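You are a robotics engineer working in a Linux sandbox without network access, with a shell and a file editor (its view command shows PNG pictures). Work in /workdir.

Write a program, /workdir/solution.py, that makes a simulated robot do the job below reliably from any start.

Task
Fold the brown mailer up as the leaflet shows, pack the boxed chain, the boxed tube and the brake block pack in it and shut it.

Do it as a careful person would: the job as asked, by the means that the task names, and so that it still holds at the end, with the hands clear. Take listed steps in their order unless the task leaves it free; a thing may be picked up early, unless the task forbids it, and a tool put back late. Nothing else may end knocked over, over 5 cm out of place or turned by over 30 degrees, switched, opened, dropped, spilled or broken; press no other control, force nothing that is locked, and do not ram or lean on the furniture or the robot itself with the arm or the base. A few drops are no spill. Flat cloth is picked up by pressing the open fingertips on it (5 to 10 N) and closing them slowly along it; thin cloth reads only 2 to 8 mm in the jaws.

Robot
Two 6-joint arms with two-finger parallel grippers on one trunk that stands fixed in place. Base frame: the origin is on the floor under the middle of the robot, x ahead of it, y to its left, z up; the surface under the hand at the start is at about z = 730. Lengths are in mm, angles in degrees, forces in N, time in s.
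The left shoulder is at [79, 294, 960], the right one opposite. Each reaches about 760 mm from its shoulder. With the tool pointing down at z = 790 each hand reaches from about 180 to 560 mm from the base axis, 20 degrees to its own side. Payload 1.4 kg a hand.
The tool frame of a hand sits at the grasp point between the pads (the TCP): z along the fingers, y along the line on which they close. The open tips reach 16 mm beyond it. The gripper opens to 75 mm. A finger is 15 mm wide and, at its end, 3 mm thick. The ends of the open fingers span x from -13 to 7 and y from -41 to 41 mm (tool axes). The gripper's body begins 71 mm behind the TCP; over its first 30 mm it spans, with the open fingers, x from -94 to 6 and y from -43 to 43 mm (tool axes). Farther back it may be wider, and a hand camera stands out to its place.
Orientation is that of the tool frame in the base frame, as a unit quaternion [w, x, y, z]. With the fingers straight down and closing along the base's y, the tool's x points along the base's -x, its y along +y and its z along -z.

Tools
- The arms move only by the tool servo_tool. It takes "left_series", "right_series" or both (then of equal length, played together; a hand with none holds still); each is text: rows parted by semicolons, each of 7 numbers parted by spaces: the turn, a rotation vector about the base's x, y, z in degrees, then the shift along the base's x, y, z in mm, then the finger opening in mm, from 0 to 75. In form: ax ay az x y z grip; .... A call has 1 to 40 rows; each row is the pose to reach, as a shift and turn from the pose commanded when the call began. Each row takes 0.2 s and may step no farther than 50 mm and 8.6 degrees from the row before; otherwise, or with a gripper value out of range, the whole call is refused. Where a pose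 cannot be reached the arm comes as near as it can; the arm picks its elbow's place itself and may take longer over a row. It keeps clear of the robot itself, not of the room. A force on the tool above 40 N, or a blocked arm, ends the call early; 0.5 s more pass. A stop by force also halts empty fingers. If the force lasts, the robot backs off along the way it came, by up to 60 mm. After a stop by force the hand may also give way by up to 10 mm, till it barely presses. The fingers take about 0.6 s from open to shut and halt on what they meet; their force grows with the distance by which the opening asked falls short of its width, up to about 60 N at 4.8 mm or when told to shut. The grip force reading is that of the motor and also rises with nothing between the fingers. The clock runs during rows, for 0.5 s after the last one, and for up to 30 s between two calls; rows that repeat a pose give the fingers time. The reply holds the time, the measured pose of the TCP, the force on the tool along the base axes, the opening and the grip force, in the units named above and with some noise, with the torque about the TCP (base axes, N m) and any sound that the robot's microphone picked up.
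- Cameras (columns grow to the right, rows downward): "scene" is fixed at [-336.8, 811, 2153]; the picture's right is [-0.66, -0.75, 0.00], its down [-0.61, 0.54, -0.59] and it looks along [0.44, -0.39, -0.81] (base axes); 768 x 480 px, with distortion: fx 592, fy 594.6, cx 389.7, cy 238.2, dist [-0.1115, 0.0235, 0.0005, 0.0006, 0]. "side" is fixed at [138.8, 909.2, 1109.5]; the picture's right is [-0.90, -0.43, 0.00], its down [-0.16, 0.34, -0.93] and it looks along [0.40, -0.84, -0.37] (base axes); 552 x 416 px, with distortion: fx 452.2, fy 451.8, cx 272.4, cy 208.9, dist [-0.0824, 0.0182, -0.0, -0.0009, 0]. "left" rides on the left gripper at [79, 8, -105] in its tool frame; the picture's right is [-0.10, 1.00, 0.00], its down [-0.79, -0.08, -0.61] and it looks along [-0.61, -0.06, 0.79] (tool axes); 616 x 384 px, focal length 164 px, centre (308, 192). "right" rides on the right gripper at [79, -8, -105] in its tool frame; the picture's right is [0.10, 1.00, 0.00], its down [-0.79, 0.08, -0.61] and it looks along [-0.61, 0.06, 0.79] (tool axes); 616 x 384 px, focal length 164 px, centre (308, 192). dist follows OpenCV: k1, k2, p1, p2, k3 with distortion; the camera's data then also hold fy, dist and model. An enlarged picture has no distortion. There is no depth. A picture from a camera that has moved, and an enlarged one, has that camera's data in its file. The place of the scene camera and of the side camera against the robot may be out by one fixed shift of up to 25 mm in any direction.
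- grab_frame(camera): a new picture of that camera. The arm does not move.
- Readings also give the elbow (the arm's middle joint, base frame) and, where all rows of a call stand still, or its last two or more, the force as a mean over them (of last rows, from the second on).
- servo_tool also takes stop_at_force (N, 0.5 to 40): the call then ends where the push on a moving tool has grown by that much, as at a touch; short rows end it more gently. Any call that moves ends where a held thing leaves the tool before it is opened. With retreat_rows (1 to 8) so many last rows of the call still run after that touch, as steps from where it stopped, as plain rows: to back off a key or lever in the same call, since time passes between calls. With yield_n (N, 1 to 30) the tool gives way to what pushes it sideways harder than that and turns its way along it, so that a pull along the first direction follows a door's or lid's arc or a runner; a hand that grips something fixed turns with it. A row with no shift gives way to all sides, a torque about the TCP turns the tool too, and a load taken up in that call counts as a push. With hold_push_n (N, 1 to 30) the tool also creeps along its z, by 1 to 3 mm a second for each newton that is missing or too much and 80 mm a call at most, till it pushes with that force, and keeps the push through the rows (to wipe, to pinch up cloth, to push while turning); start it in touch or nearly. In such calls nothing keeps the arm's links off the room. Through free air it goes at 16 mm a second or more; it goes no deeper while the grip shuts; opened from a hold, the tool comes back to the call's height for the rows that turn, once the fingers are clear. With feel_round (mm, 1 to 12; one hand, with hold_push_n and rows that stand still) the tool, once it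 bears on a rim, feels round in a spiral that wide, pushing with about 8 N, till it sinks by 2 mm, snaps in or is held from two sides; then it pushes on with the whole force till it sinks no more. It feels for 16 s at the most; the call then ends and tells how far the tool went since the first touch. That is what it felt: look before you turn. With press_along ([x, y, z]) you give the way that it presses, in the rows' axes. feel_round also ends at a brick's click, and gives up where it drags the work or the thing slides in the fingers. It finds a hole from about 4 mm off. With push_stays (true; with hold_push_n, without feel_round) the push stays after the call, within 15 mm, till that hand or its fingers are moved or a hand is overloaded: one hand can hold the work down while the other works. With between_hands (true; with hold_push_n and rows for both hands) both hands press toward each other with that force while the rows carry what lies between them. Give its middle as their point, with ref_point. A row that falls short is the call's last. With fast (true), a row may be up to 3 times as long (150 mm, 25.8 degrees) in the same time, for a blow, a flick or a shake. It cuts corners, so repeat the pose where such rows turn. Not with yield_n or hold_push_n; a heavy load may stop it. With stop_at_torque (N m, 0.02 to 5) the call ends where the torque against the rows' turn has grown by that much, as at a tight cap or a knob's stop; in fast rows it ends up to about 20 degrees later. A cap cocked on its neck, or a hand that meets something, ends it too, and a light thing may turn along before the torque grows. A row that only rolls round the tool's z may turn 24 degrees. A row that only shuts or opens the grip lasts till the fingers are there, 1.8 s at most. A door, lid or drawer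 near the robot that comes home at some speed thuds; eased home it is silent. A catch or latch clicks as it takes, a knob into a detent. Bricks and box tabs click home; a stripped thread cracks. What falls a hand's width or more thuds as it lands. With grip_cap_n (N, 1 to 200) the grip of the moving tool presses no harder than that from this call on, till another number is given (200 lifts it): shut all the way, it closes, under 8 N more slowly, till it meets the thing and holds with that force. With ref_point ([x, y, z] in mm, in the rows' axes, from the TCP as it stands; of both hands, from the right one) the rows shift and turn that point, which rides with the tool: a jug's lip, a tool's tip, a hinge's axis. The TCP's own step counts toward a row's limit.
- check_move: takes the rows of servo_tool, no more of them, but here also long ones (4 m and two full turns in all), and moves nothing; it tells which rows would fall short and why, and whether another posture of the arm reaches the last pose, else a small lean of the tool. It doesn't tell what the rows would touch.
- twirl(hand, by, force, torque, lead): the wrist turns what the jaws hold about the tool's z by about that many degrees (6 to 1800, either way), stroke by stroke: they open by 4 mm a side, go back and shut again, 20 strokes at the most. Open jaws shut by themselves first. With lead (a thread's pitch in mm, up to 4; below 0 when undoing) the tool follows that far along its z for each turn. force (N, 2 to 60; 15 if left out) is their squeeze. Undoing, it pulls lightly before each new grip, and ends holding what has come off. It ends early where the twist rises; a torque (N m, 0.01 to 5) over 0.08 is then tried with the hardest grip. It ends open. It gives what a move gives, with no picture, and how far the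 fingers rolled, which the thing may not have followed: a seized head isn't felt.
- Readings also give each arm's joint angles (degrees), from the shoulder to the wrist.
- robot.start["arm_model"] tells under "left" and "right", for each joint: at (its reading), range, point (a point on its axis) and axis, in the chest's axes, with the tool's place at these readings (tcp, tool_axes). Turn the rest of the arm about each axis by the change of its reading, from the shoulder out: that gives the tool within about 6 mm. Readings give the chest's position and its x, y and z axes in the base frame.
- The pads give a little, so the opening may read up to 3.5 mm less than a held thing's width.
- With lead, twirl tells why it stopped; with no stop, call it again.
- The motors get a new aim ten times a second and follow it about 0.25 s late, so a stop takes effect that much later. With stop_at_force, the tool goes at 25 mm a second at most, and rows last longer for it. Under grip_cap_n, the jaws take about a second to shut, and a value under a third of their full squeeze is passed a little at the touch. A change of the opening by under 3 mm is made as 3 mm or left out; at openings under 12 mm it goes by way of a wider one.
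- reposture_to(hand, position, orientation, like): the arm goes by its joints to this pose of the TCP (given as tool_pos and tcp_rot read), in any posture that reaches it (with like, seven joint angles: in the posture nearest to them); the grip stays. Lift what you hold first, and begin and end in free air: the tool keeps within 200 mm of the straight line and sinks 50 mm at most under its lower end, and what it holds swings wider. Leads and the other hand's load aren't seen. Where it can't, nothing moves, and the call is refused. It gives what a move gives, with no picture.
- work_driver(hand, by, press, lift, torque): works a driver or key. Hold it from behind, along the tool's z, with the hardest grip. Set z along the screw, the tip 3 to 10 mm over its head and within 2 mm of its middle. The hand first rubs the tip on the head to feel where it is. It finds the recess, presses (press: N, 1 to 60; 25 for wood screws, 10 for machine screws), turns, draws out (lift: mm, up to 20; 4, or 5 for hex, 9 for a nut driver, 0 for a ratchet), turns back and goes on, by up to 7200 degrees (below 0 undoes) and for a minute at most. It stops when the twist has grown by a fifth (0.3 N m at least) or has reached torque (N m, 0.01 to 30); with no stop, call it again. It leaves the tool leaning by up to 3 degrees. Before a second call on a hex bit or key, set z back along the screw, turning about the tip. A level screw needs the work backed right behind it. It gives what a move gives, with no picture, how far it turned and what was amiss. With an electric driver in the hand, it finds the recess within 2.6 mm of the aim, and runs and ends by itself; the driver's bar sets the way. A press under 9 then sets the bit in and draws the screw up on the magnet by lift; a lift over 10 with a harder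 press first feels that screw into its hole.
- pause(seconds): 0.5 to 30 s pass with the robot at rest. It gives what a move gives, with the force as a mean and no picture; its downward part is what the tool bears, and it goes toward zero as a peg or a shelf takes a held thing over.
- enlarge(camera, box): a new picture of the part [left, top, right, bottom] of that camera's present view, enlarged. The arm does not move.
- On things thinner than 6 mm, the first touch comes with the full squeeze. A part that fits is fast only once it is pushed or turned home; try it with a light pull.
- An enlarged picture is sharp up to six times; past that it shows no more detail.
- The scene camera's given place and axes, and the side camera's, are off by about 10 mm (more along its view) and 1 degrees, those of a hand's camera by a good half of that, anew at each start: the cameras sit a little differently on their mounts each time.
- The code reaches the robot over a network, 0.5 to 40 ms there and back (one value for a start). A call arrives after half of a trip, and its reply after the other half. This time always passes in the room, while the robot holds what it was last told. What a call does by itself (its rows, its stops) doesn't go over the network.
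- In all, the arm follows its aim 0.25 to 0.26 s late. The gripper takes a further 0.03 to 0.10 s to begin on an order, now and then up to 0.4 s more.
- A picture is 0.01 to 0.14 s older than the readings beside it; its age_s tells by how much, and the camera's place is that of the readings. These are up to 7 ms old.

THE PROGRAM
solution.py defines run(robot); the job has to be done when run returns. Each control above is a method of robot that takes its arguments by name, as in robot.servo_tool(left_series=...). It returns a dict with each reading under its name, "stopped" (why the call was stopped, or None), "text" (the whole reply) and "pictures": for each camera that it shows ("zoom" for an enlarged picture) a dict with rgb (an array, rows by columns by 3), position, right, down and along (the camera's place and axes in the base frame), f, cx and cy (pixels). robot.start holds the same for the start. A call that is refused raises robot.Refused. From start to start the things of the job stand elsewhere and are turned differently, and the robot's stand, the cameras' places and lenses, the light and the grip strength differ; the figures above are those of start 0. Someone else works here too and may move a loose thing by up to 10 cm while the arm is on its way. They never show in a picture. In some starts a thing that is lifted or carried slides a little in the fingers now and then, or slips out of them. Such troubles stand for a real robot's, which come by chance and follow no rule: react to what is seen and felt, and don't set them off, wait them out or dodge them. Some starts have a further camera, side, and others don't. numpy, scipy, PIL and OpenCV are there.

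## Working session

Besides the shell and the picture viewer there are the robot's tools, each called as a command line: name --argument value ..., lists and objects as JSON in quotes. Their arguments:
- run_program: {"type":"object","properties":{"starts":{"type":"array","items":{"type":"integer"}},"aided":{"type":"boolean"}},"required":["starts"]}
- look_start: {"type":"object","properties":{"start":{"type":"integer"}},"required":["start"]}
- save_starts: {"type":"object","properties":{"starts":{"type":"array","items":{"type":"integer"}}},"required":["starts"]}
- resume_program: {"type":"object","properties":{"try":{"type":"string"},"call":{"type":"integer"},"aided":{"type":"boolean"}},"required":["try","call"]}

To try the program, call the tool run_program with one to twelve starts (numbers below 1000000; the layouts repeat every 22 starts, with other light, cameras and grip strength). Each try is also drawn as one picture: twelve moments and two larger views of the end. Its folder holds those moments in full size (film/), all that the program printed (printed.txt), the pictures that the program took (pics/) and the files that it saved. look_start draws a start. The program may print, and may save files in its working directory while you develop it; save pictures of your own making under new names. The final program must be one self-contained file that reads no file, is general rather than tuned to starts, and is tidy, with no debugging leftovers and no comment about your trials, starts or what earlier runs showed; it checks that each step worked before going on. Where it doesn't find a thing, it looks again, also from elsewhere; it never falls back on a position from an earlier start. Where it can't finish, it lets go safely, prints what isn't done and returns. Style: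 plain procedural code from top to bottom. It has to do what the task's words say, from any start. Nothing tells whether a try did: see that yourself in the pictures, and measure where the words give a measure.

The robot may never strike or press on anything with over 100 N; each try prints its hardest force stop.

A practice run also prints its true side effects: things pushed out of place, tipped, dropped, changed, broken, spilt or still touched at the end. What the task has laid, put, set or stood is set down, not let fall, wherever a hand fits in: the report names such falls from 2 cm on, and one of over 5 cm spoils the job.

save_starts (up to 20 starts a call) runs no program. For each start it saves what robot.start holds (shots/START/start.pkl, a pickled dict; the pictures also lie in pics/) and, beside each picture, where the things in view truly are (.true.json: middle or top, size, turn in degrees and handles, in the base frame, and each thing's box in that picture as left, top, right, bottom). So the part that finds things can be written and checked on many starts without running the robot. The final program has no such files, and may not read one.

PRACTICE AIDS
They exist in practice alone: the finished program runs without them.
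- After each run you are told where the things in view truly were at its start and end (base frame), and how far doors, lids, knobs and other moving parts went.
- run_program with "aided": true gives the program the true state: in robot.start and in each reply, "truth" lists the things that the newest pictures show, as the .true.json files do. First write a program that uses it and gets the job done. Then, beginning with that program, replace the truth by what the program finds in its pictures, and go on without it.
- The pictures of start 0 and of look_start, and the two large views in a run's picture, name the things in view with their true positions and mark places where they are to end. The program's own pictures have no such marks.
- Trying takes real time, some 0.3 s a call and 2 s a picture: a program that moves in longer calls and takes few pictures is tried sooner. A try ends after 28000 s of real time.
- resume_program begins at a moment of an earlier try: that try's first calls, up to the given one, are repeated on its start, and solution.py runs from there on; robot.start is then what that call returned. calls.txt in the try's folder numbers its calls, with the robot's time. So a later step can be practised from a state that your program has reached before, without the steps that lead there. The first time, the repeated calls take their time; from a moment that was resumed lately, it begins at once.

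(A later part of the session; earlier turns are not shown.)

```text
truly, parts that move: brown mailer front wall turns from 90 (shut) to 0 (open) degrees: 0 at the start, 0 to 131.4 on the way, 89.2 at the end; brown mailer right front ear turns from 90 (shut) to 0 (open) degrees: -0 at the start, -0.6 to 150.4 on the way, 89.5 at the end; brown mailer right outer wall turns from 90 (shut) to 0 (open) degrees: -0 at the start, -0 to 90.4 on the way, 89.6 at the end; brown mailer left front ear turns from 90 (shut) to 0 (open) degrees: -0 at the start, -0.4 to 146.7 on the way, 89.5 at the end; brown mailer right wall top turns from 90 (shut) to 0 (open) degrees: 0 at the start, 0 to 99 on the way, 82.4 at the end; brown mailer right inner wall turns from 90 (shut) to 0 (open) degrees: 0 at the start, 0 to 102.3 on the way, 96.9 at the end; brown mailer left outer wall turns from 90 (shut) to 0 (open) degrees: -0 at the start, -0 to 90.4 on the way, 89.6 at the end; brown mailer back wall turns from 90 (shut) to 0 (open) degrees: -0 at the start, -0.1 to 91.3 on the way, 91.2 at the end
setback: stopped in row 4 (right hand): the held thing left the tool; the commanded pose is now the measured one

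start 136: the program ran to its end; ended at 985 s after 444 calls; force stops 0; side effects: none; picture: runs/113_start136/film.png
truly, at the start (base frame, mm): brown mailer middle [406.0, 233.0, 731.0], turned -27.0 degrees; boxed chain middle [523.0, -154.0, 749.0], turned -42.0 degrees; brown mailer inside top [408.0, 237.0, 733.0], turned -27.0 degrees; boxed tube middle [579.0, -95.0, 755.0], turned -45.0 degrees; brake block pack middle [470.0, -210.0, 748.0], turned -43.0 degrees; brown mailer front wall middle [365.0, 154.0, 731.0], turned to 0.0 degrees (shut 90.0, open 0.0); brown mailer left front ear middle [258.0, 210.0, 731.0], turned to -0.0 degrees (shut 90.0, open 0.0); brown mailer left outer wall middle [291.0, 292.0, 731.0], turned to -0.0 degrees (shut 90.0, open 0.0); brown mailer left wall top middle [261.0, 308.0, 731.0], turned to -0.0 degrees (shut 90.0, open 0.0); brown mailer right front ear middle [473.0, 99.0, 731.0], turned to -0.0 degrees (shut 90.0, open 0.0); brown mailer left inner wall middle [232.0, 323.0, 731.0], turned to -0.0 degrees (shut 90.0, open 0.0); brown mailer back wall middle [447.0, 313.0, 731.0], turned to -0.0 degrees (shut 90.0, open 0.0); brown mailer left back ear middle [339.0, 367.0, 731.0], turned to 0.0 degrees (shut 90.0, open 0.0); brown mailer right outer wall middle [521.0, 174.0, 731.0], turned to -0.0 degrees (shut 90.0, open 0.0); brown mailer right wall top middle [551.0, 158.0, 731.0], turned to 0.0 degrees (shut 90.0, open 0.0); brown mailer right back ear middle [554.0, 256.0, 731.0], turned to 0.0 degrees (shut 90.0, open 0.0)
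truly, at the end (base frame, mm): brown mailer middle [442.0, 156.0, 731.0], turned -120.0 degrees; boxed chain middle [441.0, 161.0, 743.0], turned -31.0 degrees; brown mailer inside top [445.0, 154.0, 733.0], turned -120.0 degrees; boxed tube middle [410.0, 109.0, 749.0], turned -30.0 degrees; brake block pack middle [469.0, 211.0, 742.0], turned -31.0 degrees; brown mailer left front ear middle [461.0, 255.0, 761.0], turned to 89.5 degrees (shut 90.0, open 0.0); brown mailer left wall top middle [490.0, 238.0, 793.0], turned to 81.5 degrees (shut 90.0, open 0.0); brown mailer front wall middle [390.0, 186.0, 762.0], turned to 89.2 degrees (shut 90.0, open 0.0); brown mailer tuck flap middle [393.0, 185.0, 761.0], turned to 88.5 degrees (shut 90.0, open 0.0); brown mailer left lid wing middle [486.0, 231.0, 768.0], turned to 89.5 degrees (shut 90.0, open 0.0); brown mailer left outer wall middle [491.0, 241.0, 762.0], turned to 89.6 degrees (shut 90.0, open 0.0); brown mailer left inner wall middle [488.0, 235.0, 763.0], turned to 97.7 degrees (shut 90.0, open 0.0); brown mailer lid middle [442.0, 156.0, 790.0], turned to 91.1 degrees (shut 90.0, open 0.0); brown mailer left back ear middle [517.0, 222.0, 760.0], turned to 89.5 degrees (shut 90.0, open 0.0); brown mailer right front ear middle [365.0, 91.0, 761.0], turned to 89.5 degrees (shut 90.0, open 0.0); bicycle spares board middle [524.0, -153.0, 734.0], turned -43.0 degrees
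truly, parts that move: brown mailer front wall turns from 90 (shut) to 0 (open) degrees: 0 at the start, 0 to 131.7 on the way, 89.2 at the end; brown mailer left front ear turns from 90 (shut) to 0 (open) degrees: -0 at the start, -0.1 to 148.4 on the way, 89.5 at the end; brown mailer left outer wall turns from 90 (shut) to 0 (open) degrees: -0 at the start, -0 to 90.4 on the way, 89.6 at the end; brown mailer left wall top turns from 90 (shut) to 0 (open) degrees: -0 at the start, -0 to 99.4 on the way, 81.5 at the end; brown mailer right front ear turns from 90 (shut) to 0 (open) degrees: -0 at the start, -0.2 to 148.3 on the way, 89.5 at the end; brown mailer left inner wall turns from 90 (shut) to 0 (open) degrees: -0 at the start, -0 to 110.9 on the way, 97.7 at the end; brown mailer back wall turns from 90 (shut) to 0 (open) degrees: -0 at the start, -0.2 to 91.3 on the way, 91.2 at the end; brown mailer left back ear turns from 90 (shut) to 0 (open) degrees: 0 at the start, 0 to 152.7 on the way, 89.5 at the end

start 137: the program ran to its end; ended at 1158 s after 542 calls; force stops 0; side effects: none; picture: runs/113_start137/film.png
truly, at the start (base frame, mm): brown mailer middle [418.0, 254.0, 731.0], turned -63.0 degrees; boxed chain middle [603.0, -151.0, 749.0], turned -103.0 degrees; brown mailer inside top [422.0, 256.0, 733.0], turned -63.0 degrees; boxed tube middle [682.0, -171.0, 755.0], turned -106.0 degrees; brake block pack middle [529.0, -132.0, 748.0], turned -104.0 degrees; brown mailer front wall middle [338.0, 214.0, 731.0], turned to 0.0 degrees (shut 90.0, open 0.0); brown mailer left front ear middle [285.0, 323.0, 731.0], turned to -0.0 degrees (shut 90.0, open 0.0); brown mailer right front ear middle [394.0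, 106.0, 731.0], turned to -0.0 degrees (shut 90.0, open 0.0); brown mailer left outer wall middle [360.0, 370.0, 731.0], turned to -0.0 degrees (shut 90.0, open 0.0); brown mailer right outer wall middle [476.0, 139.0, 731.0], turned to -0.0 degrees (shut 90.0, open 0.0); brown mailer back wall middle [498.0, 294.0, 731.0], turned to -0.0 degrees (shut 90.0, open 0.0); brown mailer left wall top middle [345.0, 400.0, 731.0], turned to 0.0 degrees (shut 90.0, open 0.0); brown mailer right wall top middle [491.0, 109.0, 731.0], turned to 0.0 degrees (shut 90.0, open 0.0); brown mailer left inner wall middle [330.0, 430.0, 731.0], turned to 0.0 degrees (shut 90.0, open 0.0); brown mailer right inner wall middle [506.0, 79.0, 731.0], turned to 0.0 degrees (shut 90.0, open 0.0); brown mailer left back ear middle [443.0, 402.0, 731.0], turned to 0.0 degrees (shut 90.0, open 0.0)
truly, at the end (base frame, mm): brown mailer middle [412.0, 148.0, 731.0], turned -115.0 degrees; boxed chain middle [413.0, 144.0, 743.0], turned 155.0 degrees; brown mailer inside top [415.0, 147.0, 733.0], turned -115.0 degrees; boxed tube middle [436.0, 196.0, 749.0], turned 154.0 degrees; brake block pack middle [389.0, 93.0, 742.0], turned 156.0 degrees; brown mailer left front ear middle [421.0, 248.0, 761.0], turned to 89.5 degrees (shut 90.0, open 0.0); brown mailer left wall top middle [451.0, 235.0, 793.0], turned to 80.6 degrees (shut 90.0, open 0.0); brown mailer left outer wall middle [453.0, 238.0, 762.0], turned to 89.6 degrees (shut 90.0, open 0.0); brown mailer left lid wing middle [448.0, 228.0, 768.0], turned to 89.0 degrees (shut 90.0, open 0.0); brown mailer left inner wall middle [450.0, 231.0, 764.0], turned to 98.6 degrees (shut 90.0, open 0.0); brown mailer front wall middle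 [358.0, 173.0, 762.0], turned to 89.2 degrees (shut 90.0, open 0.0); brown mailer tuck flap middle [361.0, 172.0, 761.0], turned to 88.5 degrees (shut 90.0, open 0.0); brown mailer left back ear middle [481.0, 221.0, 760.0], turned to 89.5 degrees (shut 90.0, open 0.0); brown mailer lid middle [412.0, 148.0, 790.0], turned to 91.1 degrees (shut 90.0, open 0.0); brown mailer back wall middle [465.0, 124.0, 762.0], turned to 91.2 degrees (shut 90.0, open 0.0); brown mailer right front ear middle [342.0, 75.0, 761.0], turned to 89.5 degrees (shut 90.0, open 0.0)
truly, parts that move: brown mailer front wall turns from 90 (shut) to 0 (open) degrees: 0 at the start, 0 to 127.1 on the way, 89.2 at the end; brown mailer left front ear turns from 90 (shut) to 0 (open) degrees: -0 at the start, -0.7 to 149.6 on the way, 89.5 at the end; brown mailer right front ear turns from 90 (shut) to 0 (open) degrees: -0 at the start, -0 to 150.3 on the way, 89.5 at the end; brown mailer left outer wall turns from 90 (shut) to 0 (open) degrees: -0 at the start, -0 to 90.4 on the way, 89.6 at the end; brown mailer right outer wall turns from 90 (shut) to 0 (open) degrees: -0 at the start, -0 to 90.4 on the way, 89.6 at the end; brown mailer back wall turns from 90 (shut) to 0 (open) degrees: -0 at the start, -0 to 91.3 on the way, 91.2 at the end; brown mailer left wall top turns from 90 (shut) to 0 (open) degrees: 0 at the start, 0 to 99.4 on the way, 80.6 at the end; brown mailer right wall top turns from 90 (shut) to 0 (open) degrees: 0 at the start, 0 to 98.7 on the way, 81.1 at the end
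setback: stopped in row 4 (right hand): the held thing left the tool; the commanded pose is now the measured one
setback: stopped in row 4 (right hand): the held thing left the tool; the commanded pose is now the measured one

start 138: the program ran to its end; ended at 1146 s after 520 calls; force stops 0; side effects: none; picture: runs/113_start138/film.png
truly, at the start (base frame, mm): brown mailer middle [364.0, 220.0, 731.0], turned -120.0 degrees; boxed chain middle [337.0, -208.0, 749.0], turned 155.0 degrees; brown mailer inside top [367.0, 218.0, 733.0], turned -120.0 degrees; boxed tube middle [301.0, -282.0, 755.0], turned 152.0 degrees; brake block pack middle [370.0, -139.0, 748.0], turned 154.0 degrees; brown mailer right back ear middle [379.0, 71.0, 731.0], turned to 0.0 degrees (shut 90.0, open 0.0); brown mailer right outer wall middle [299.0, 109.0, 731.0], turned to -0.0 degrees (shut 90.0, open 0.0); brown mailer back wall middle [441.0, 175.0, 731.0], turned to -0.0 degrees (shut 90.0, open 0.0); brown mailer right wall top middle [282.0, 80.0, 731.0], turned to 0.0 degrees (shut 90.0, open 0.0); brown mailer right inner wall middle [265.0, 51.0, 731.0], turned to 0.0 degrees (shut 90.0, open 0.0); brown mailer right front ear middle [226.0, 160.0, 731.0], turned to -0.0 degrees (shut 90.0, open 0.0); brown mailer front wall middle [286.0, 265.0, 731.0], turned to 0.0 degrees (shut 90.0, open 0.0); brown mailer right lid wing middle [463.0, 36.0, 731.0], turned to 0.0 degrees (shut 90.0, open 0.0); brown mailer lid middle [517.0, 131.0, 731.0], turned to -0.0 degrees (shut 90.0, open 0.0); brown mailer left back ear middle [501.0, 281.0, 731.0], turned to 0.0 degrees (shut 90.0, open 0.0); bicycle spares board middle [336.0, -210.0,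 734.0], turned 154.0 degrees
truly, at the end (base frame, mm): brown mailer middle [427.0, 143.0, 731.0], turned -115.0 degrees; boxed chain middle [426.0, 149.0, 743.0], turned 158.0 degrees; brown mailer inside top [431.0, 141.0, 733.0], turned -115.0 degrees; boxed tube middle [403.0, 95.0, 749.0], turned 155.0 degrees; brake block pack middle [451.0, 200.0, 742.0], turned 159.0 degrees; brown mailer left front ear middle [437.0, 243.0, 761.0], turned to 89.5 degrees (shut 90.0, open 0.0); brown mailer left wall top middle [467.0, 229.0, 793.0], turned to 81.8 degrees (shut 90.0, open 0.0); bicycle spares board middle [336.0, -210.0, 734.0], turned 154.0 degrees; brown mailer left outer wall middle [468.0, 232.0, 762.0], turned to 89.6 degrees (shut 90.0, open 0.0); brown mailer left lid wing middle [463.0, 220.0, 768.0], turned to 93.4 degrees (shut 90.0, open 0.0); brown mailer left inner wall middle [465.0, 226.0, 763.0], turned to 97.4 degrees (shut 90.0, open 0.0); brown mailer front wall middle [373.0, 168.0, 762.0], turned to 89.3 degrees (shut 90.0, open 0.0); brown mailer tuck flap middle [376.0, 166.0, 761.0], turned to 88.4 degrees (shut 90.0, open 0.0); brown mailer left back ear middle [496.0, 216.0, 760.0], turned to 89.5 degrees (shut 90.0, open 0.0); brown mailer lid middle [427.0, 143.0, 790.0], turned to 91.2 degrees (shut 90.0, open 0.0); brown mailer back wall middle [480.0, 118.0, 762.0], turned to 91.1 degrees (shut 90.0, open 0.0)
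truly, parts that move: brown mailer right back ear turns from 90 (shut) to 0 (open) degrees: 0 at the start, 0 to 152.8 on the way, 89.5 at the end; brown mailer right outer wall turns from 90 (shut) to 0 (open) degrees: -0 at the start, -0 to 90.4 on the way, 89.6 at the end; brown mailer back wall turns from 90 (shut) to 0 (open) degrees: -0 at the start, -0.2 to 91.3 on the way, 91.1 at the end; brown mailer right wall top turns from 90 (shut) to 0 (open) degrees: 0 at the start, 0 to 99.2 on the way, 81.2 at the end; brown mailer right inner wall turns from 90 (shut) to 0 (open) degrees: 0 at the start, 0 to 108.5 on the way, 98 at the end; brown mailer right front ear turns from 90 (shut) to 0 (open) degrees: -0 at the start, -0 to 149.3 on the way, 89.5 at the end; brown mailer front wall turns from 90 (shut) to 0 (open) degrees: 0 at the start, 0 to 131.1 on the way, 89.3 at the end; brown mailer right lid wing turns from 90 (shut) to 0 (open) degrees: 0 at the start, 0 to 158.8 on the way, 92.5 at the end

start 139: the program ran to its end; ended at 1098 s after 499 calls; force stops 0; side effects: none; picture: runs/113_start139/film.png
truly, at the start (base frame, mm): brown mailer middle [472.0, 129.0, 731.0], turned 177.0 degrees; boxed chain middle [433.0, -281.0, 749.0], turned 98.0 degrees; brown mailer inside top [472.0, 125.0, 733.0], turned 177.0 degrees; boxed tube middle [352.0, -290.0, 755.0], turned 95.0 degrees; brake block pack middle [508.0, -272.0, 748.0], turned 97.0 degrees; brown mailer right back ear middle [346.0, 48.0, 731.0], turned to 0.0 degrees (shut 90.0, open 0.0); bicycle spares board middle [431.0, -281.0, 734.0], turned 97.0 degrees; brown mailer right inner wall middle [276.0, 140.0, 731.0], turned to 0.0 degrees (shut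 90.0, open 0.0); brown mailer right wall top middle [309.0, 138.0, 731.0], turned to 0.0 degrees (shut 90.0, open 0.0); brown mailer right outer wall middle [343.0, 136.0, 731.0], turned to -0.0 degrees (shut 90.0, open 0.0); brown mailer right lid wing middle [352.0, -43.0, 731.0], turned to 0.0 degrees (shut 90.0, open 0.0); brown mailer tuck flap middle [457.0, -132.0, 731.0], turned to -0.0 degrees (shut 90.0, open 0.0); brown mailer right front ear middle [356.0, 224.0, 731.0], turned to -0.0 degrees (shut 90.0, open 0.0); brown mailer back wall middle [467.0, 39.0, 731.0], turned to -0.0 degrees (shut 90.0, open 0.0); brown mailer lid middle [462.0, -48.0, 731.0], turned to -0.0 degrees (shut 90.0, open 0.0); brown mailer front wall middle [477.0, 218.0, 731.0], turned to 0.0 degrees (shut 90.0, open 0.0)
truly, at the end (base frame, mm): brown mailer middle [424.0, 142.0, 731.0], turned -115.0 degrees; boxed chain middle [430.0, 144.0, 743.0], turned -26.0 degrees; brown mailer inside top [427.0, 140.0, 733.0], turned -115.0 degrees; boxed tube middle [399.0, 93.0, 749.0], turned -26.0 degrees; brake block pack middle [455.0, 193.0, 742.0], turned -26.0 degrees; brown mailer left front ear middle [434.0, 242.0, 761.0], turned to 89.5 degrees (shut 90.0, open 0.0); bicycle spares board middle [431.0, -281.0, 734.0], turned 97.0 degrees; brown mailer left wall top middle [465.0, 228.0, 793.0], turned to 81.2 degrees (shut 90.0, open 0.0); brown mailer left outer wall middle [466.0, 231.0, 762.0], turned to 89.6 degrees (shut 90.0, open 0.0); brown mailer left lid wing middle [461.0, 221.0, 768.0], turned to 89.0 degrees (shut 90.0, open 0.0); brown mailer left inner wall middle [463.0, 224.0, 764.0], turned to 98.1 degrees (shut 90.0, open 0.0); brown mailer front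 wall middle [370.0, 167.0, 762.0], turned to 89.2 degrees (shut 90.0, open 0.0); brown mailer tuck flap middle [373.0, 166.0, 761.0], turned to 88.5 degrees (shut 90.0, open 0.0); brown mailer left back ear middle [494.0, 214.0, 760.0], turned to 89.5 degrees (shut 90.0, open 0.0); brown mailer lid middle [424.0, 142.0, 790.0], turned to 91.1 degrees (shut 90.0, open 0.0); brown mailer back wall middle [476.0, 117.0, 762.0], turned to 91.2 degrees (shut 90.0, open 0.0)
truly, parts that move: brown mailer right back ear turns from 90 (shut) to 0 (open) degrees: 0 at the start, 0 to 154.2 on the way, 89.5 at the end; brown mailer right inner wall turns from 90 (shut) to 0 (open) degrees: 0 at the start, 0 to 111 on the way, 98 at the end; brown mailer right wall top turns from 90 (shut) to 0 (open) degrees: 0 at the start, 0 to 99.2 on the way, 81.2 at the end; brown mailer right outer wall turns from 90 (shut) to 0 (open) degrees: -0 at the start, -0 to 90.4 on the way, 89.6 at the end; brown mailer right lid wing turns from 90 (shut) to 0 (open) degrees: 0 at the start, 0 to 154.1 on the way, 89.5 at the end; brown mailer tuck flap turns from 90 (shut) to 0 (open) degrees: -0 at the start, -0 to 125 on the way, 88.5 at the end; brown mailer right front ear turns from 90 (shut) to 0 (open) degrees: -0 at the start, -0.1 to 148.5 on the way, 89.5 at the end; brown mailer back wall turns from 90 (shut) to 0 (open) degrees: -0 at the start, -0.1 to 91.3 on the way, 91.2 at the end

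start 140: the program ran to its end; ended at 770 s after 384 calls; force stops 2, the hardest at 42 N; side effects: none; picture: runs/113_start140/film.png
truly, at the start (base frame, mm): brown mailer middle [297.0, 132.0, 731.0], turned -70.0 degrees; boxed chain middle [501.0, -251.0, 749.0], turned 74.0 degrees; brown mailer inside top [301.0, 134.0, 733.0], turned -70.0 degrees; boxed tube middle [422.0, -227.0, 755.0], turned 71.0 degrees; brake block pack middle [573.0, -273.0, 748.0], turned 73.0 degrees; brown mailer right outer wall middle [342.0, 11.0, 731.0], turned to -0.0 degrees (shut 90.0, open 0.0); brown mailer back wall middle [381.0, 164.0, 731.0], turned to -0.0 degrees (shut 90.0, open 0.0); brown mailer right back ear middle [422.0, 50.0, 731.0], turned to 0.0 degrees (shut 90.0, open 0.0); brown mailer front wall middle [213.0, 101.0, 731.0], turned to 0.0 degrees (shut 90.0, open 0.0); brown mailer right wall top middle [354.0, -20.0, 731.0], turned to 0.0 degrees (shut 90.0, open 0.0); brown mailer right front ear middle [257.0, -12.0, 731.0], turned to -0.0 degrees (shut 90.0, open 0.0); brown mailer right inner wall middle [365.0, -51.0, 731.0], turned to 0.0 degrees (shut 90.0, open 0.0); brown mailer lid middle [463.0, 194.0, 731.0], turned to -0.0 degrees (shut 90.0, open 0.0); brown mailer left outer wall middle [252.0, 253.0, 731.0], turned to -0.0 degrees (shut 90.0, open 0.0); brown mailer right lid wing middle [502.0, 92.0, 731.0], turned to 0.0 degrees (shut 90.0, open 0.0); brown mailer left back ear middle [337.0, 277.0, 731.0], turned to 0.0 degrees (shut 90.0, open 0.0)
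truly, at the end (base frame, mm): brown mailer middle [440.0, 157.0, 731.0], turned -63.0 degrees; boxed chain middle [501.0, -251.0, 749.0], turned 74.0 degrees; brown mailer inside top [444.0, 159.0, 733.0], turned -63.0 degrees; boxed tube middle [422.0, -227.0, 755.0], turned 71.0 degrees; brake block pack middle [573.0, -273.0, 748.0], turned 73.0 degrees; brown mailer left inner wall middle [355.0, 323.0, 775.0], turned to 0.6 degrees (shut 90.0, open 0.0); brown mailer left lid wing middle [448.0, 285.0, 851.0], turned to 1.2 degrees (shut 90.0, open 0.0); brown mailer left wall top middle [369.0, 296.0, 760.0], turned to 0.7 degrees (shut 90.0, open 0.0); brown mailer left outer wall middle [383.0, 269.0, 745.0], turned to 26.2 degrees (shut 90.0, open 0.0); brown mailer left front ear middle [367.0, 226.0, 762.0], turned to 90.2 degrees (shut 90.0, open 0.0); brown mailer left back ear middle [427.0, 258.0, 762.0], turned to 89.9 degrees (shut 90.0, open 0.0); brown mailer tuck flap middle [502.0, 189.0, 934.0], turned to 0.0 degrees (shut 90.0, open 0.0); brown mailer lid middle [498.0, 187.0, 850.0], turned to 0.3 degrees (shut 90.0, open 0.0); brown mailer front wall middle [387.0, 130.0, 762.0], turned to 88.0 degrees (shut 90.0, open 0.0); bicycle spares board middle [499.0, -250.0, 734.0], turned 73.0 degrees; brown mailer back wall middle [494.0, 185.0, 762.0], turned to 86.7 degrees (shut 90.0, open 0.0)
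truly, parts that move: brown mailer right outer wall turns from 90 (shut) to 0 (open) degrees: -0 at the start, -0 to 90.4 on the way, 89.6 at the end; brown mailer back wall turns from 90 (shut) to 0 (open) degrees: -0 at the start, -0.1 to 87 on the way, 86.7 at the end; brown mailer right back ear turns from 90 (shut) to 0 (open) degrees: 0 at the start, 0 to 157.1 on the way, 89.5 at the end; brown mailer front wall turns from 90 (shut) to 0 (open) degrees: 0 at the start, 0 to 131.2 on the way, 88 at the end; brown mailer right wall top turns from 90 (shut) to 0 (open) degrees: 0 at the start, -0.1 to 99.1 on the way, 80.3 at the end; brown mailer right front ear turns from 90 (shut) to 0 (open) degrees: -0 at the start, -0.6 to 149.6 on the way, 89.5 at the end; brown mailer right inner wall turns from 90 (shut) to 0 (open) degrees: 0 at the start, -0.1 to 110.8 on the way, 98.9 at the end; brown mailer lid turns from 90 (shut) to 0 (open) degrees: -0 at the start, -0 to 0.4 on the way, 0.3 at the end
setback: stopped in row 3 (left hand): the force on the tool passed its limit at 40 N (the readings are from after the stop); the commanded pose is now the measured one
Stopped: stopped in row 2 (left hand): the force on the tool passed its limit at 42 N (the readings are from after the stop); the commanded pose is now the measured one. Not done: lock the sides; pack the cartons; fold the lid's flaps; shut the lid.

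start 141: the program ran to its end; ended at 1140 s after 509 calls; force stops 1, the hardest at 40 N; side effects: none; picture: runs/113_start141/film.png
truly, at the start (base frame, mm): brown mailer middle [405.0, 189.0, 731.0], turned -97.0 degrees; boxed chain middle [573.0, -139.0, 749.0], turned 71.0 degrees; brown mailer inside top [409.0, 189.0, 733.0], turned -97.0 degrees; boxed tube middle [495.0, -112.0, 755.0], turned 68.0 degrees; brake block pack middle [644.0, -165.0, 748.0], turned 70.0 degrees; brown mailer front wall middle [316.0, 200.0, 731.0], turned to 0.0 degrees (shut 90.0, open 0.0); brown mailer left front ear middle [332.0, 320.0, 731.0], turned to -0.0 degrees (shut 90.0, open 0.0); brown mailer right front ear middle [303.0, 79.0, 731.0], turned to -0.0 degrees (shut 90.0, open 0.0); brown mailer left outer wall middle [420.0, 317.0, 731.0], turned to -0.0 degrees (shut 90.0, open 0.0); brown mailer right outer wall middle [390.0, 61.0, 731.0], turned to -0.0 degrees (shut 90.0, open 0.0); brown mailer back wall middle [494.0, 178.0, 731.0], turned to -0.0 degrees (shut 90.0, open 0.0); brown mailer left wall top middle [424.0, 351.0, 731.0], turned to 0.0 degrees (shut 90.0, open 0.0); brown mailer right wall top middle [386.0, 27.0, 731.0], turned to 0.0 degrees (shut 90.0, open 0.0); brown mailer left back ear middle [507.0, 299.0, 731.0], turned to 0.0 degrees (shut 90.0, open 0.0); brown mailer left inner wall middle [428.0, 384.0, 731.0], turned to 0.0 degrees (shut 90.0, open 0.0); brown mailer right back ear middle [478.0, 58.0, 731.0], turned to 0.0 degrees (shut 90.0, open 0.0)
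truly, at the end (base frame, mm): brown mailer middle [428.0, 142.0, 731.0], turned -114.0 degrees; boxed chain middle [429.0, 143.0, 743.0], turned -23.0 degrees; brown mailer inside top [431.0, 140.0, 733.0], turned -114.0 degrees; boxed tube middle [405.0, 91.0, 749.0], turned -23.0 degrees; brake block pack middle [458.0, 194.0, 742.0], turned -26.0 degrees; brown mailer left front ear middle [435.0, 243.0, 761.0], turned to 89.5 degrees (shut 90.0, open 0.0); brown mailer left wall top middle [466.0, 229.0, 793.0], turned to 81.1 degrees (shut 90.0, open 0.0); brown mailer left outer wall middle [467.0, 232.0, 762.0], turned to 89.6 degrees (shut 90.0, open 0.0); brown mailer left lid wing middle [463.0, 222.0, 768.0], turned to 89.0 degrees (shut 90.0, open 0.0); brown mailer left inner wall middle [464.0, 226.0, 764.0], turned to 98.2 degrees (shut 90.0, open 0.0); brown mailer front wall middle [373.0, 166.0, 762.0], turned to 89.2 degrees (shut 90.0, open 0.0); brown mailer tuck flap middle [376.0, 165.0, 761.0], turned to 88.4 degrees (shut 90.0, open 0.0); brown mailer left back ear middle [495.0, 216.0, 760.0], turned to 89.5 degrees (shut 90.0, open 0.0); brown mailer lid middle [428.0, 142.0, 790.0], turned to 91.1 degrees (shut 90.0, open 0.0); brown mailer back wall middle [481.0, 119.0, 762.0], turned to 91.2 degrees (shut 90.0, open 0.0); brown mailer right front ear middle [359.0, 68.0, 761.0], turned to 89.5 degrees (shut 90.0, open 0.0)
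truly, parts that move: brown mailer front wall turns from 90 (shut) to 0 (open) degrees: 0 at the start, 0 to 133.8 on the way, 89.2 at the end; brown mailer left front ear turns from 90 (shut) to 0 (open) degrees: -0 at the start, -0.5 to 151.5 on the way, 89.5 at the end; brown mailer right front ear turns from 90 (shut) to 0 (open) degrees: -0 at the start, -0.5 to 151.5 on the way, 89.5 at the end; brown mailer left outer wall turns from 90 (shut) to 0 (open) degrees: -0 at the start, -0 to 90.4 on the way, 89.6 at the end; brown mailer right outer wall turns from 90 (shut) to 0 (open) degrees: -0 at the start, -0 to 90.4 on the way, 89.6 at the end; brown mailer back wall turns from 90 (shut) to 0 (open) degrees: -0 at the start, -0.2 to 91.3 on the way, 91.2 at the end; brown mailer left wall top turns from 90 (shut) to 0 (open) degrees: 0 at the start, 0 to 99.5 on the way, 81.1 at the end; brown mailer right wall top turns from 90 (shut) to 0 (open) degrees: 0 at the start, 0 to 99.6 on the way, 81.5 at the end
setback: stopped in row 1 (left hand): the force on the tool passed its limit at 40 N (the readings are from after the stop); the commanded pose is now the measured one

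start 142: the program ran to its end; ended at 1235 s after 563 calls; force stops 0; side effects: none; picture: runs/113_start142/film.png
truly, at the start (base frame, mm): brown mailer middle [368.0, 15.0, 731.0], turned -74.0 degrees; boxed chain middle [553.0, -303.0, 749.0], turned 97.0 degrees; brown mailer inside top [372.0, 16.0, 733.0], turned -74.0 degrees; boxed tube middle [471.0, -312.0, 755.0], turned 94.0 degrees; brake block pack middle [628.0, -295.0, 748.0], turned 96.0 degrees; brown mailer front wall middle [282.0, -9.0, 731.0], turned to 0.0 degrees (shut 90.0, open 0.0); brown mailer left front ear middle [250.0, 108.0, 731.0], turned to -0.0 degrees (shut 90.0, open 0.0); brown mailer left outer wall middle [333.0, 140.0, 731.0], turned to -0.0 degrees (shut 90.0, open 0.0); brown mailer left wall top middle [324.0, 172.0, 731.0], turned to 0.0 degrees (shut 90.0, open 0.0); brown mailer right front ear middle [316.0, -125.0, 731.0], turned to -0.0 degrees (shut 90.0, open 0.0); brown mailer right inner wall middle [421.0, -173.0, 731.0], turned to 0.0 degrees (shut 90.0, open 0.0); brown mailer left inner wall middle [315.0, 204.0, 731.0], turned to 0.0 degrees (shut 90.0, open 0.0); brown mailer back wall middle [454.0, 40.0, 731.0], turned to -0.0 degrees (shut 90.0, open 0.0); brown mailer right outer wall middle [403.0, -109.0, 731.0], turned to -0.0 degrees (shut 90.0, open 0.0); brown mailer left back ear middle [420.0, 156.0, 731.0], turned to 0.0 degrees (shut 90.0, open 0.0); brown mailer right wall top middle [412.0, -141.0, 731.0], turned to 0.0 degrees (shut 90.0, open 0.0)
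truly, at the end (base frame, mm): brown mailer middle [423.0, 143.0, 731.0], turned -116.0 degrees; boxed chain middle [431.0, 145.0, 743.0], turned 153.0 degrees; brown mailer inside top [427.0, 142.0, 733.0], turned -116.0 degrees; boxed tube middle [402.0, 90.0, 749.0], turned -24.0 degrees; brake block pack middle [456.0, 196.0, 742.0], turned -27.0 degrees; brown mailer left front ear middle [435.0, 243.0, 761.0], turned to 89.5 degrees (shut 90.0, open 0.0); brown mailer left wall top middle [465.0, 229.0, 793.0], turned to 85.3 degrees (shut 90.0, open 0.0); brown mailer left outer wall middle [467.0, 232.0, 762.0], turned to 89.6 degrees (shut 90.0, open 0.0); brown mailer left lid wing middle [462.0, 222.0, 768.0], turned to 89.0 degrees (shut 90.0, open 0.0); brown mailer left inner wall middle [463.0, 225.0, 763.0], turned to 94.0 degrees (shut 90.0, open 0.0); brown mailer front wall middle [370.0, 169.0, 762.0], turned to 89.2 degrees (shut 90.0, open 0.0); brown mailer tuck flap middle [373.0, 168.0, 761.0], turned to 88.5 degrees (shut 90.0, open 0.0); brown mailer left back ear middle [494.0, 215.0, 760.0], turned to 89.5 degrees (shut 90.0, open 0.0); brown mailer lid middle [423.0, 143.0, 790.0], turned to 91.1 degrees (shut 90.0, open 0.0); bicycle spares board middle [550.0, -303.0, 734.0], turned 96.0 degrees; brown mailer right front ear middle [352.0, 72.0, 761.0], turned to 89.5 degrees (shut 90.0, open 0.0)
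truly, parts that move: brown mailer front wall turns from 90 (shut) to 0 (open) degrees: 0 at the start, 0 to 127.8 on the way, 89.2 at the end; brown mailer left front ear turns from 90 (shut) to 0 (open) degrees: -0 at the start, -0 to 150.3 on the way, 89.5 at the end; brown mailer left outer wall turns from 90 (shut) to 0 (open) degrees: -0 at the start, -0 to 90.4 on the way, 89.6 at the end; brown mailer left wall top turns from 90 (shut) to 0 (open) degrees: 0 at the start, 0 to 99.4 on the way, 85.3 at the end; brown mailer right front ear turns from 90 (shut) to 0 (open) degrees: -0 at the start, -0.5 to 151.6 on the way, 89.5 at the end; brown mailer right inner wall turns from 90 (shut) to 0 (open) degrees: 0 at the start, 0 to 109.2 on the way, 99.1 at the end; brown mailer left inner wall turns from 90 (shut) to 0 (open) degrees: 0 at the start, 0 to 110.9 on the way, 94 at the end; brown mailer back wall turns from 90 (shut) to 0 (open) degrees: -0 at the start, -0.1 to 91.3 on the way, 91.2 at the end
setback: the fingers missed the brake block pack

start 143: the program ran to its end; ended at 1255 s after 592 calls; force stops 1, the hardest at 44 N; side effects: none; picture: runs/113_start143/film.png
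truly, at the start (base frame, mm): brown mailer middle [359.0, 89.0, 731.0], turned -120.0 degrees; boxed chain middle [355.0, -330.0, 749.0], turned -179.0 degrees; brown mailer inside top [363.0, 87.0, 733.0], turned -120.0 degrees; boxed tube middle [355.0, -412.0, 755.0], turned 178.0 degrees; brake block pack middle [355.0, -254.0, 748.0], turned -180.0 degrees; brown mailer right outer wall middle [295.0, -23.0, 731.0], turned to -0.0 degrees (shut 90.0, open 0.0); brown mailer right wall top middle [278.0, -52.0, 731.0], turned to 0.0 degrees (shut 90.0, open 0.0); brown mailer right front ear middle [222.0, 28.0, 731.0], turned to -0.0 degrees (shut 90.0, open 0.0); brown mailer right inner wall middle [262.0, -81.0, 731.0], turned to 0.0 degrees (shut 90.0, open 0.0); bicycle spares board middle [355.0, -332.0, 734.0], turned -180.0 degrees; brown mailer right back ear middle [375.0, -60.0, 731.0], turned to 0.0 degrees (shut 90.0, open 0.0); brown mailer front wall middle [282.0, 134.0, 731.0], turned to 0.0 degrees (shut 90.0, open 0.0); brown mailer back wall middle [437.0, 45.0, 731.0], turned to -0.0 degrees (shut 90.0, open 0.0); brown mailer right lid wing middle [459.0, -95.0, 731.0], turned to 0.0 degrees (shut 90.0, open 0.0); brown mailer lid middle [513.0, 1.0, 731.0], turned to -0.0 degrees (shut 90.0, open 0.0); brown mailer left front ear middle [343.0, 238.0, 731.0], turned to -0.0 degrees (shut 90.0, open 0.0)
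truly, at the end (base frame, mm): brown mailer middle [421.0, 145.0, 731.0], turned -116.0 degrees; boxed chain middle [420.0, 147.0, 743.0], turned 154.0 degrees; brown mailer inside top [425.0, 143.0, 733.0], turned -116.0 degrees; boxed tube middle [393.0, 97.0, 749.0], turned 153.0 degrees; brake block pack middle [449.0, 198.0, 742.0], turned 153.0 degrees; bicycle spares board middle [355.0, -332.0, 734.0], turned -180.0 degrees; brown mailer left front ear middle [433.0, 245.0, 761.0], turned to 89.5 degrees (shut 90.0, open 0.0); brown mailer left wall top middle [463.0, 230.0, 793.0], turned to 81.9 degrees (shut 90.0, open 0.0); brown mailer left outer wall middle [465.0, 233.0, 762.0], turned to 89.6 degrees (shut 90.0, open 0.0); brown mailer left lid wing middle [459.0, 221.0, 768.0], turned to 92.7 degrees (shut 90.0, open 0.0); brown mailer left inner wall middle [462.0, 226.0, 763.0], turned to 97.3 degrees (shut 90.0, open 0.0); brown mailer front wall middle [368.0, 171.0, 762.0], turned to 89.2 degrees (shut 90.0, open 0.0); brown mailer tuck flap middle [370.0, 170.0, 761.0], turned to 88.5 degrees (shut 90.0, open 0.0); brown mailer left back ear middle [492.0, 216.0, 760.0], turned to 89.5 degrees (shut 90.0, open 0.0); brown mailer lid middle [421.0, 144.0, 790.0], turned to 91.1 degrees (shut 90.0, open 0.0); brown mailer right front ear middle [349.0, 74.0, 761.0], turned to 89.5 degrees (shut 90.0, open 0.0)
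truly, parts that move: brown mailer right outer wall turns from 90 (shut) to 0 (open) degrees: -0 at the start, -0.1 to 90.4 on the way, 89.6 at the end; brown mailer right wall top turns from 90 (shut) to 0 (open) degrees: 0 at the start, 0 to 97.6 on the way, 80.7 at the end; brown mailer right front ear turns from 90 (shut) to 0 (open) degrees: -0 at the start, -0.1 to 152 on the way, 89.5 at the end; brown mailer right inner wall turns from 90 (shut) to 0 (open) degrees: 0 at the start, 0 to 111.5 on the way, 98.5 at the end; brown mailer right back ear turns from 90 (shut) to 0 (open) degrees: 0 at the start, 0 to 154.5 on the way, 89.5 at the end; brown mailer front wall turns from 90 (shut) to 0 (open) degrees: 0 at the start, 0 to 126.6 on the way, 89.2 at the end; brown mailer back wall turns from 90 (shut) to 0 (open) degrees: -0 at the start, -0.2 to 91.3 on the way, 91.2 at the end; brown mailer right lid wing turns from 90 (shut) to 0 (open) degrees: 0 at the start, 0 to 157.8 on the way, 90.3 at the end

start 144: the program ran to its end; ended at 1278 s after 596 calls; force stops 1, the hardest at 40 N; side effects: none; picture: runs/113_start144/film.png
truly, at the start (base frame, mm): brown mailer middle [353.0, 157.0, 731.0], turned -103.0 degrees; boxed chain middle [497.0, -308.0, 749.0], turned -67.0 degrees; brown mailer inside top [357.0, 156.0, 733.0], turned -103.0 degrees; boxed tube middle [574.0, -278.0, 755.0], turned -70.0 degrees; brake block pack middle [427.0, -336.0, 748.0], turned -68.0 degrees; brown mailer right outer wall middle [325.0, 32.0, 731.0], turned to -0.0 degrees (shut 90.0, open 0.0); brown mailer right front ear middle [240.0, 59.0, 731.0], turned to -0.0 degrees (shut 90.0, open 0.0); brown mailer right wall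 top middle [317.0, -1.0, 731.0], turned to 0.0 degrees (shut 90.0, open 0.0); brown mailer front wall middle [266.0, 177.0, 731.0], turned to 0.0 degrees (shut 90.0, open 0.0); brown mailer right back ear middle [412.0, 20.0, 731.0], turned to 0.0 degrees (shut 90.0, open 0.0); brown mailer right inner wall middle [310.0, -34.0, 731.0], turned to 0.0 degrees (shut 90.0, open 0.0); brown mailer back wall middle [441.0, 137.0, 731.0], turned to -0.0 degrees (shut 90.0, open 0.0); brown mailer right lid wing middle [503.0, 11.0, 731.0], turned to 0.0 degrees (shut 90.0, open 0.0); brown mailer left outer wall middle [382.0, 283.0, 731.0], turned to -0.0 degrees (shut 90.0, open 0.0); brown mailer lid middle [526.0, 118.0, 731.0], turned to -0.0 degrees (shut 90.0, open 0.0); brown mailer left front ear middle [295.0, 295.0, 731.0], turned to -0.0 degrees (shut 90.0, open 0.0)
truly, at the end (base frame, mm): brown mailer middle [431.0, 157.0, 731.0], turned -119.0 degrees; boxed chain middle [433.0, 161.0, 743.0], turned -28.0 degrees; brown mailer inside top [434.0, 155.0, 733.0], turned -119.0 degrees; boxed tube middle [400.0, 111.0, 749.0], turned -28.0 degrees; brake block pack middle [466.0, 209.0, 742.0], turned -28.0 degrees; bicycle spares board middle [499.0, -308.0, 734.0], turned -68.0 degrees; brown mailer left front ear middle [448.0, 256.0, 761.0], turned to 89.5 degrees (shut 90.0, open 0.0); brown mailer left wall top middle [477.0, 240.0, 793.0], turned to 82.5 degrees (shut 90.0, open 0.0); brown mailer front wall middle [379.0, 186.0, 762.0], turned to 89.2 degrees (shut 90.0, open 0.0); brown mailer tuck flap middle [381.0, 184.0, 761.0], turned to 88.5 degrees (shut 90.0, open 0.0); brown mailer left lid wing middle [473.0, 232.0, 768.0], turned to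 90.5 degrees (shut 90.0, open 0.0); brown mailer left outer wall middle [479.0, 243.0, 762.0], turned to 89.6 degrees (shut 90.0, open 0.0); brown mailer left inner wall middle [475.0, 236.0, 763.0], turned to 96.8 degrees (shut 90.0, open 0.0); brown mailer lid middle [431.0, 157.0, 790.0], turned to 91.1 degrees (shut 90.0, open 0.0); brown mailer left back ear middle [505.0, 224.0, 760.0], turned to 89.5 degrees (shut 90.0, open 0.0); brown mailer right front ear middle [355.0, 90.0, 761.0], turned to 89.5 degrees (shut 90.0, open 0.0)
truly, parts that move: brown mailer right outer wall turns from 90 (shut) to 0 (open) degrees: -0 at the start, -0 to 90.4 on the way, 89.6 at the end; brown mailer right front ear turns from 90 (shut) to 0 (open) degrees: -0 at the start, -0 to 151.9 on the way, 89.5 at the end; brown mailer right wall top turns from 90 (shut) to 0 (open) degrees: 0 at the start, 0 to 99.6 on the way, 81 at the end; brown mailer front wall turns from 90 (shut) to 0 (open) degrees: 0 at the start, 0 to 125.9 on the way, 89.2 at the end; brown mailer right back ear turns from 90 (shut) to 0 (open) degrees: 0 at the start, 0 to 153.8 on the way, 89.5 at the end; brown mailer right inner wall turns from 90 (shut) to 0 (open) degrees: 0 at the start, 0 to 109.8 on the way, 98.2 at the end; brown mailer back wall turns from 90 (shut) to 0 (open) degrees: -0 at the start, -0.1 to 91.3 on the way, 91.2 at the end; brown mailer right lid wing turns from 90 (shut) to 0 (open) degrees: 0 at the start, 0 to 157 on the way, 89.9 at the end
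```

View /workdir/runs/113_start140/film.png

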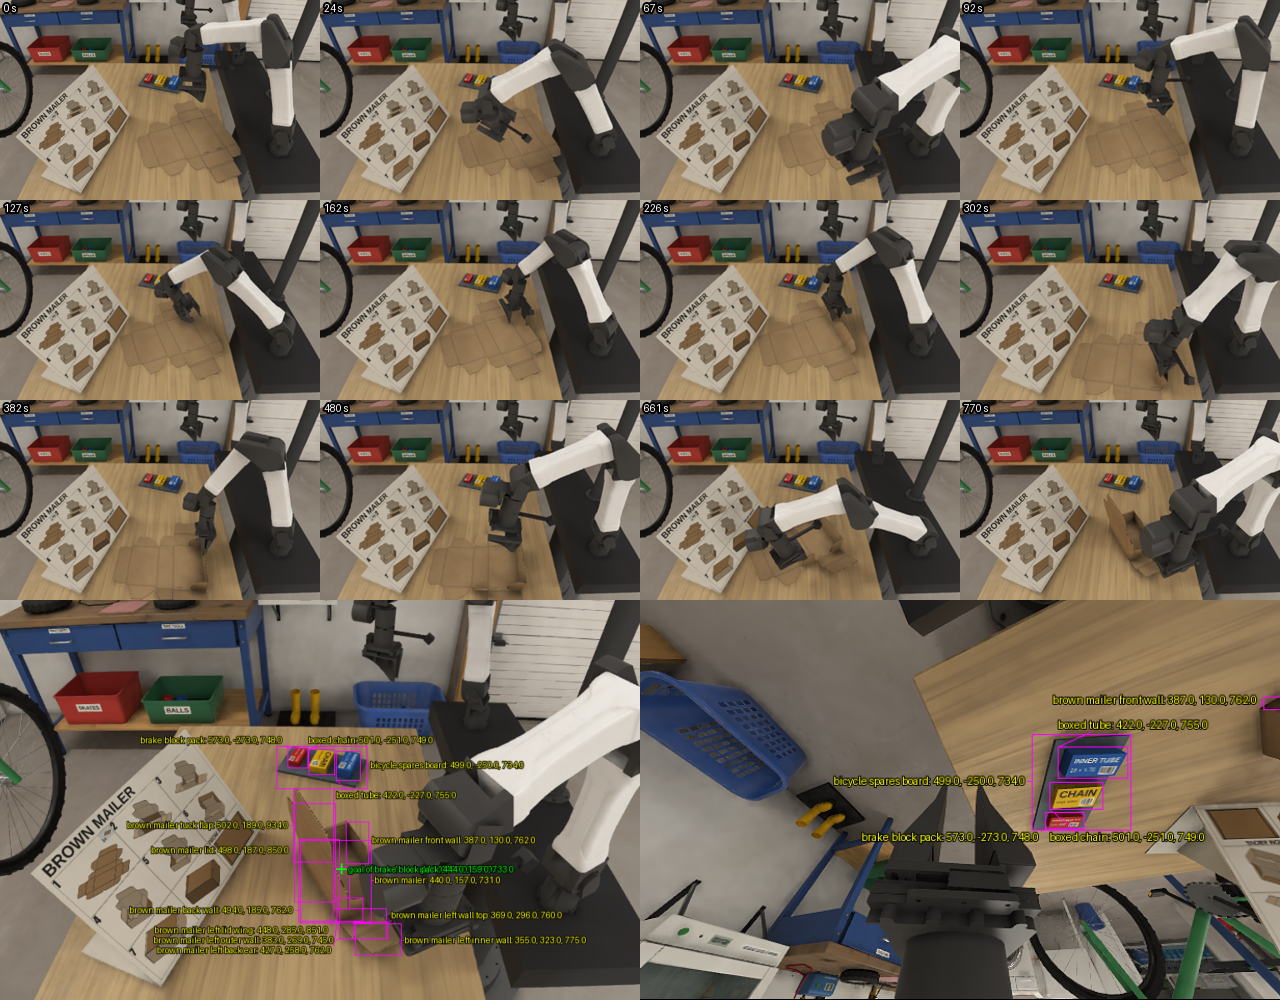

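```bash
cd /workdir && cat runs/113_start140/printed.txt; ls runs/113_start140; sed -n 255,390p runs/113_start140/calls.txt | cut -c1-200
```

```text
setback: stopped in row 3 (left hand): the force on the tool passed its limit at 40 N (the readings are from after the stop); the commanded pose is now the measured one
Stopped: stopped in row 2 (left hand): the force on the tool passed its limit at 42 N (the readings are from after the stop); the commanded pose is now the measured one. Not done: lock the sides; pack the cartons; fold the lid's flaps; shut the lid.
calls.txt
film
film.png
pics
printed.txt
solution.py
255 502.0 s servo_tool
256 502.9 s servo_tool
257 509.1 s servo_tool
258 521.6 s pause
259 524.5 s servo_tool
260 527.2 s servo_tool
261 527.2 s enlarge
262 531.0 s servo_tool
263 532.8 s servo_tool
264 533.7 s servo_tool
265 534.8 s servo_tool
266 535.9 s servo_tool
267 541.6 s servo_tool
268 543.2 s servo_tool
269 544.9 s servo_tool
270 546.0 s servo_tool
271 552.5 s pause
272 554.2 s servo_tool
273 557.2 s servo_tool
274 557.2 s enlarge
275 561.8 s servo_tool
276 563.5 s servo_tool
277 564.4 s servo_tool
278 566.1 s servo_tool
279 567.1 s servo_tool
280 567.8 s servo_tool
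281 568.5 s servo_tool
282 569.2 s servo_tool
283 571.9 s servo_tool
284 580.5 s pause
285 583.4 s servo_tool
286 584.3 s servo_tool
287 585.2 s servo_tool
288 586.1 s servo_tool
289 589.5 s servo_tool
290 589.5 s enlarge
291 593.3 s servo_tool
292 595.4 s servo_tool
293 596.3 s servo_tool
294 602.4 s servo_tool
295 614.9 s pause
296 617.9 s servo_tool
297 620.6 s servo_tool
298 620.6 s enlarge
299 624.8 s servo_tool
300 626.4 s servo_tool
301 627.3 s servo_tool
302 628.2 s servo_tool
303 631.3 s servo_tool
304 632.6 s servo_tool
305 633.5 s servo_tool
306 634.5 s servo_tool
307 635.4 s servo_tool
308 636.4 s servo_tool
309 638.7 s servo_tool
310 638.7 s enlarge
311 642.9 s servo_tool
312 647.2 s servo_tool
313 647.2 s enlarge
314 649.1 s servo_tool
315 649.1 s enlarge
316 654.0 s servo_tool
317 657.1 s servo_tool
318 657.1 s enlarge
319 660.9 s servo_tool
320 662.4 s servo_tool
321 663.4 s servo_tool
322 664.3 s servo_tool
323 670.4 s servo_tool
324 674.7 s servo_tool
325 674.7 s enlarge
326 676.8 s servo_tool
327 677.7 s servo_tool
328 678.6 s servo_tool
329 679.5 s servo_tool
330 680.5 s servo_tool
331 681.2 s servo_tool
332 683.1 s servo_tool
333 686.0 s servo_tool
334 687.1 s servo_tool
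335 687.1 s enlarge
336 689.6 s servo_tool
337 690.5 s servo_tool
338 693.3 s servo_tool
339 695.8 s servo_tool
340 696.8 s servo_tool
341 697.9 s servo_tool
342 699.2 s servo_tool
343 700.1 s servo_tool
344 701.0 s servo_tool
345 702.8 s servo_tool
346 702.8 s enlarge
347 705.6 s servo_tool
348 709.6 s servo_tool
349 714.1 s servo_tool
350 718.8 s servo_tool
351 720.2 s servo_tool
352 721.1 s servo_tool
353 722.5 s servo_tool
354 723.4 s servo_tool
355 724.9 s servo_tool
356 726.6 s servo_tool
357 728.0 s servo_tool
358 728.9 s servo_tool
359 730.6 s servo_tool
360 731.5 s servo_tool
361 732.8 s servo_tool
362 733.8 s servo_tool
363 735.1 s servo_tool
364 736.4 s servo_tool
365 738.1 s servo_tool
366 739.7 s servo_tool
367 740.6 s servo_tool
368 742.3 s servo_tool
369 744.4 s servo_tool
370 746.6 s servo_tool
371 747.9 s servo_tool
372 748.8 s servo_tool
373 749.8 s servo_tool
374 750.9 s servo_tool
375 752.1 s servo_tool
376 753.3 s servo_tool
377 754.2 s servo_tool
378 755.3 s servo_tool
379 757.0 s servo_tool
380 758.3 s servo_tool
381 759.4 s servo_tool
382 761.2 s servo_tool
383 765.3 s servo_tool
384 769.8 s servo_tool
```

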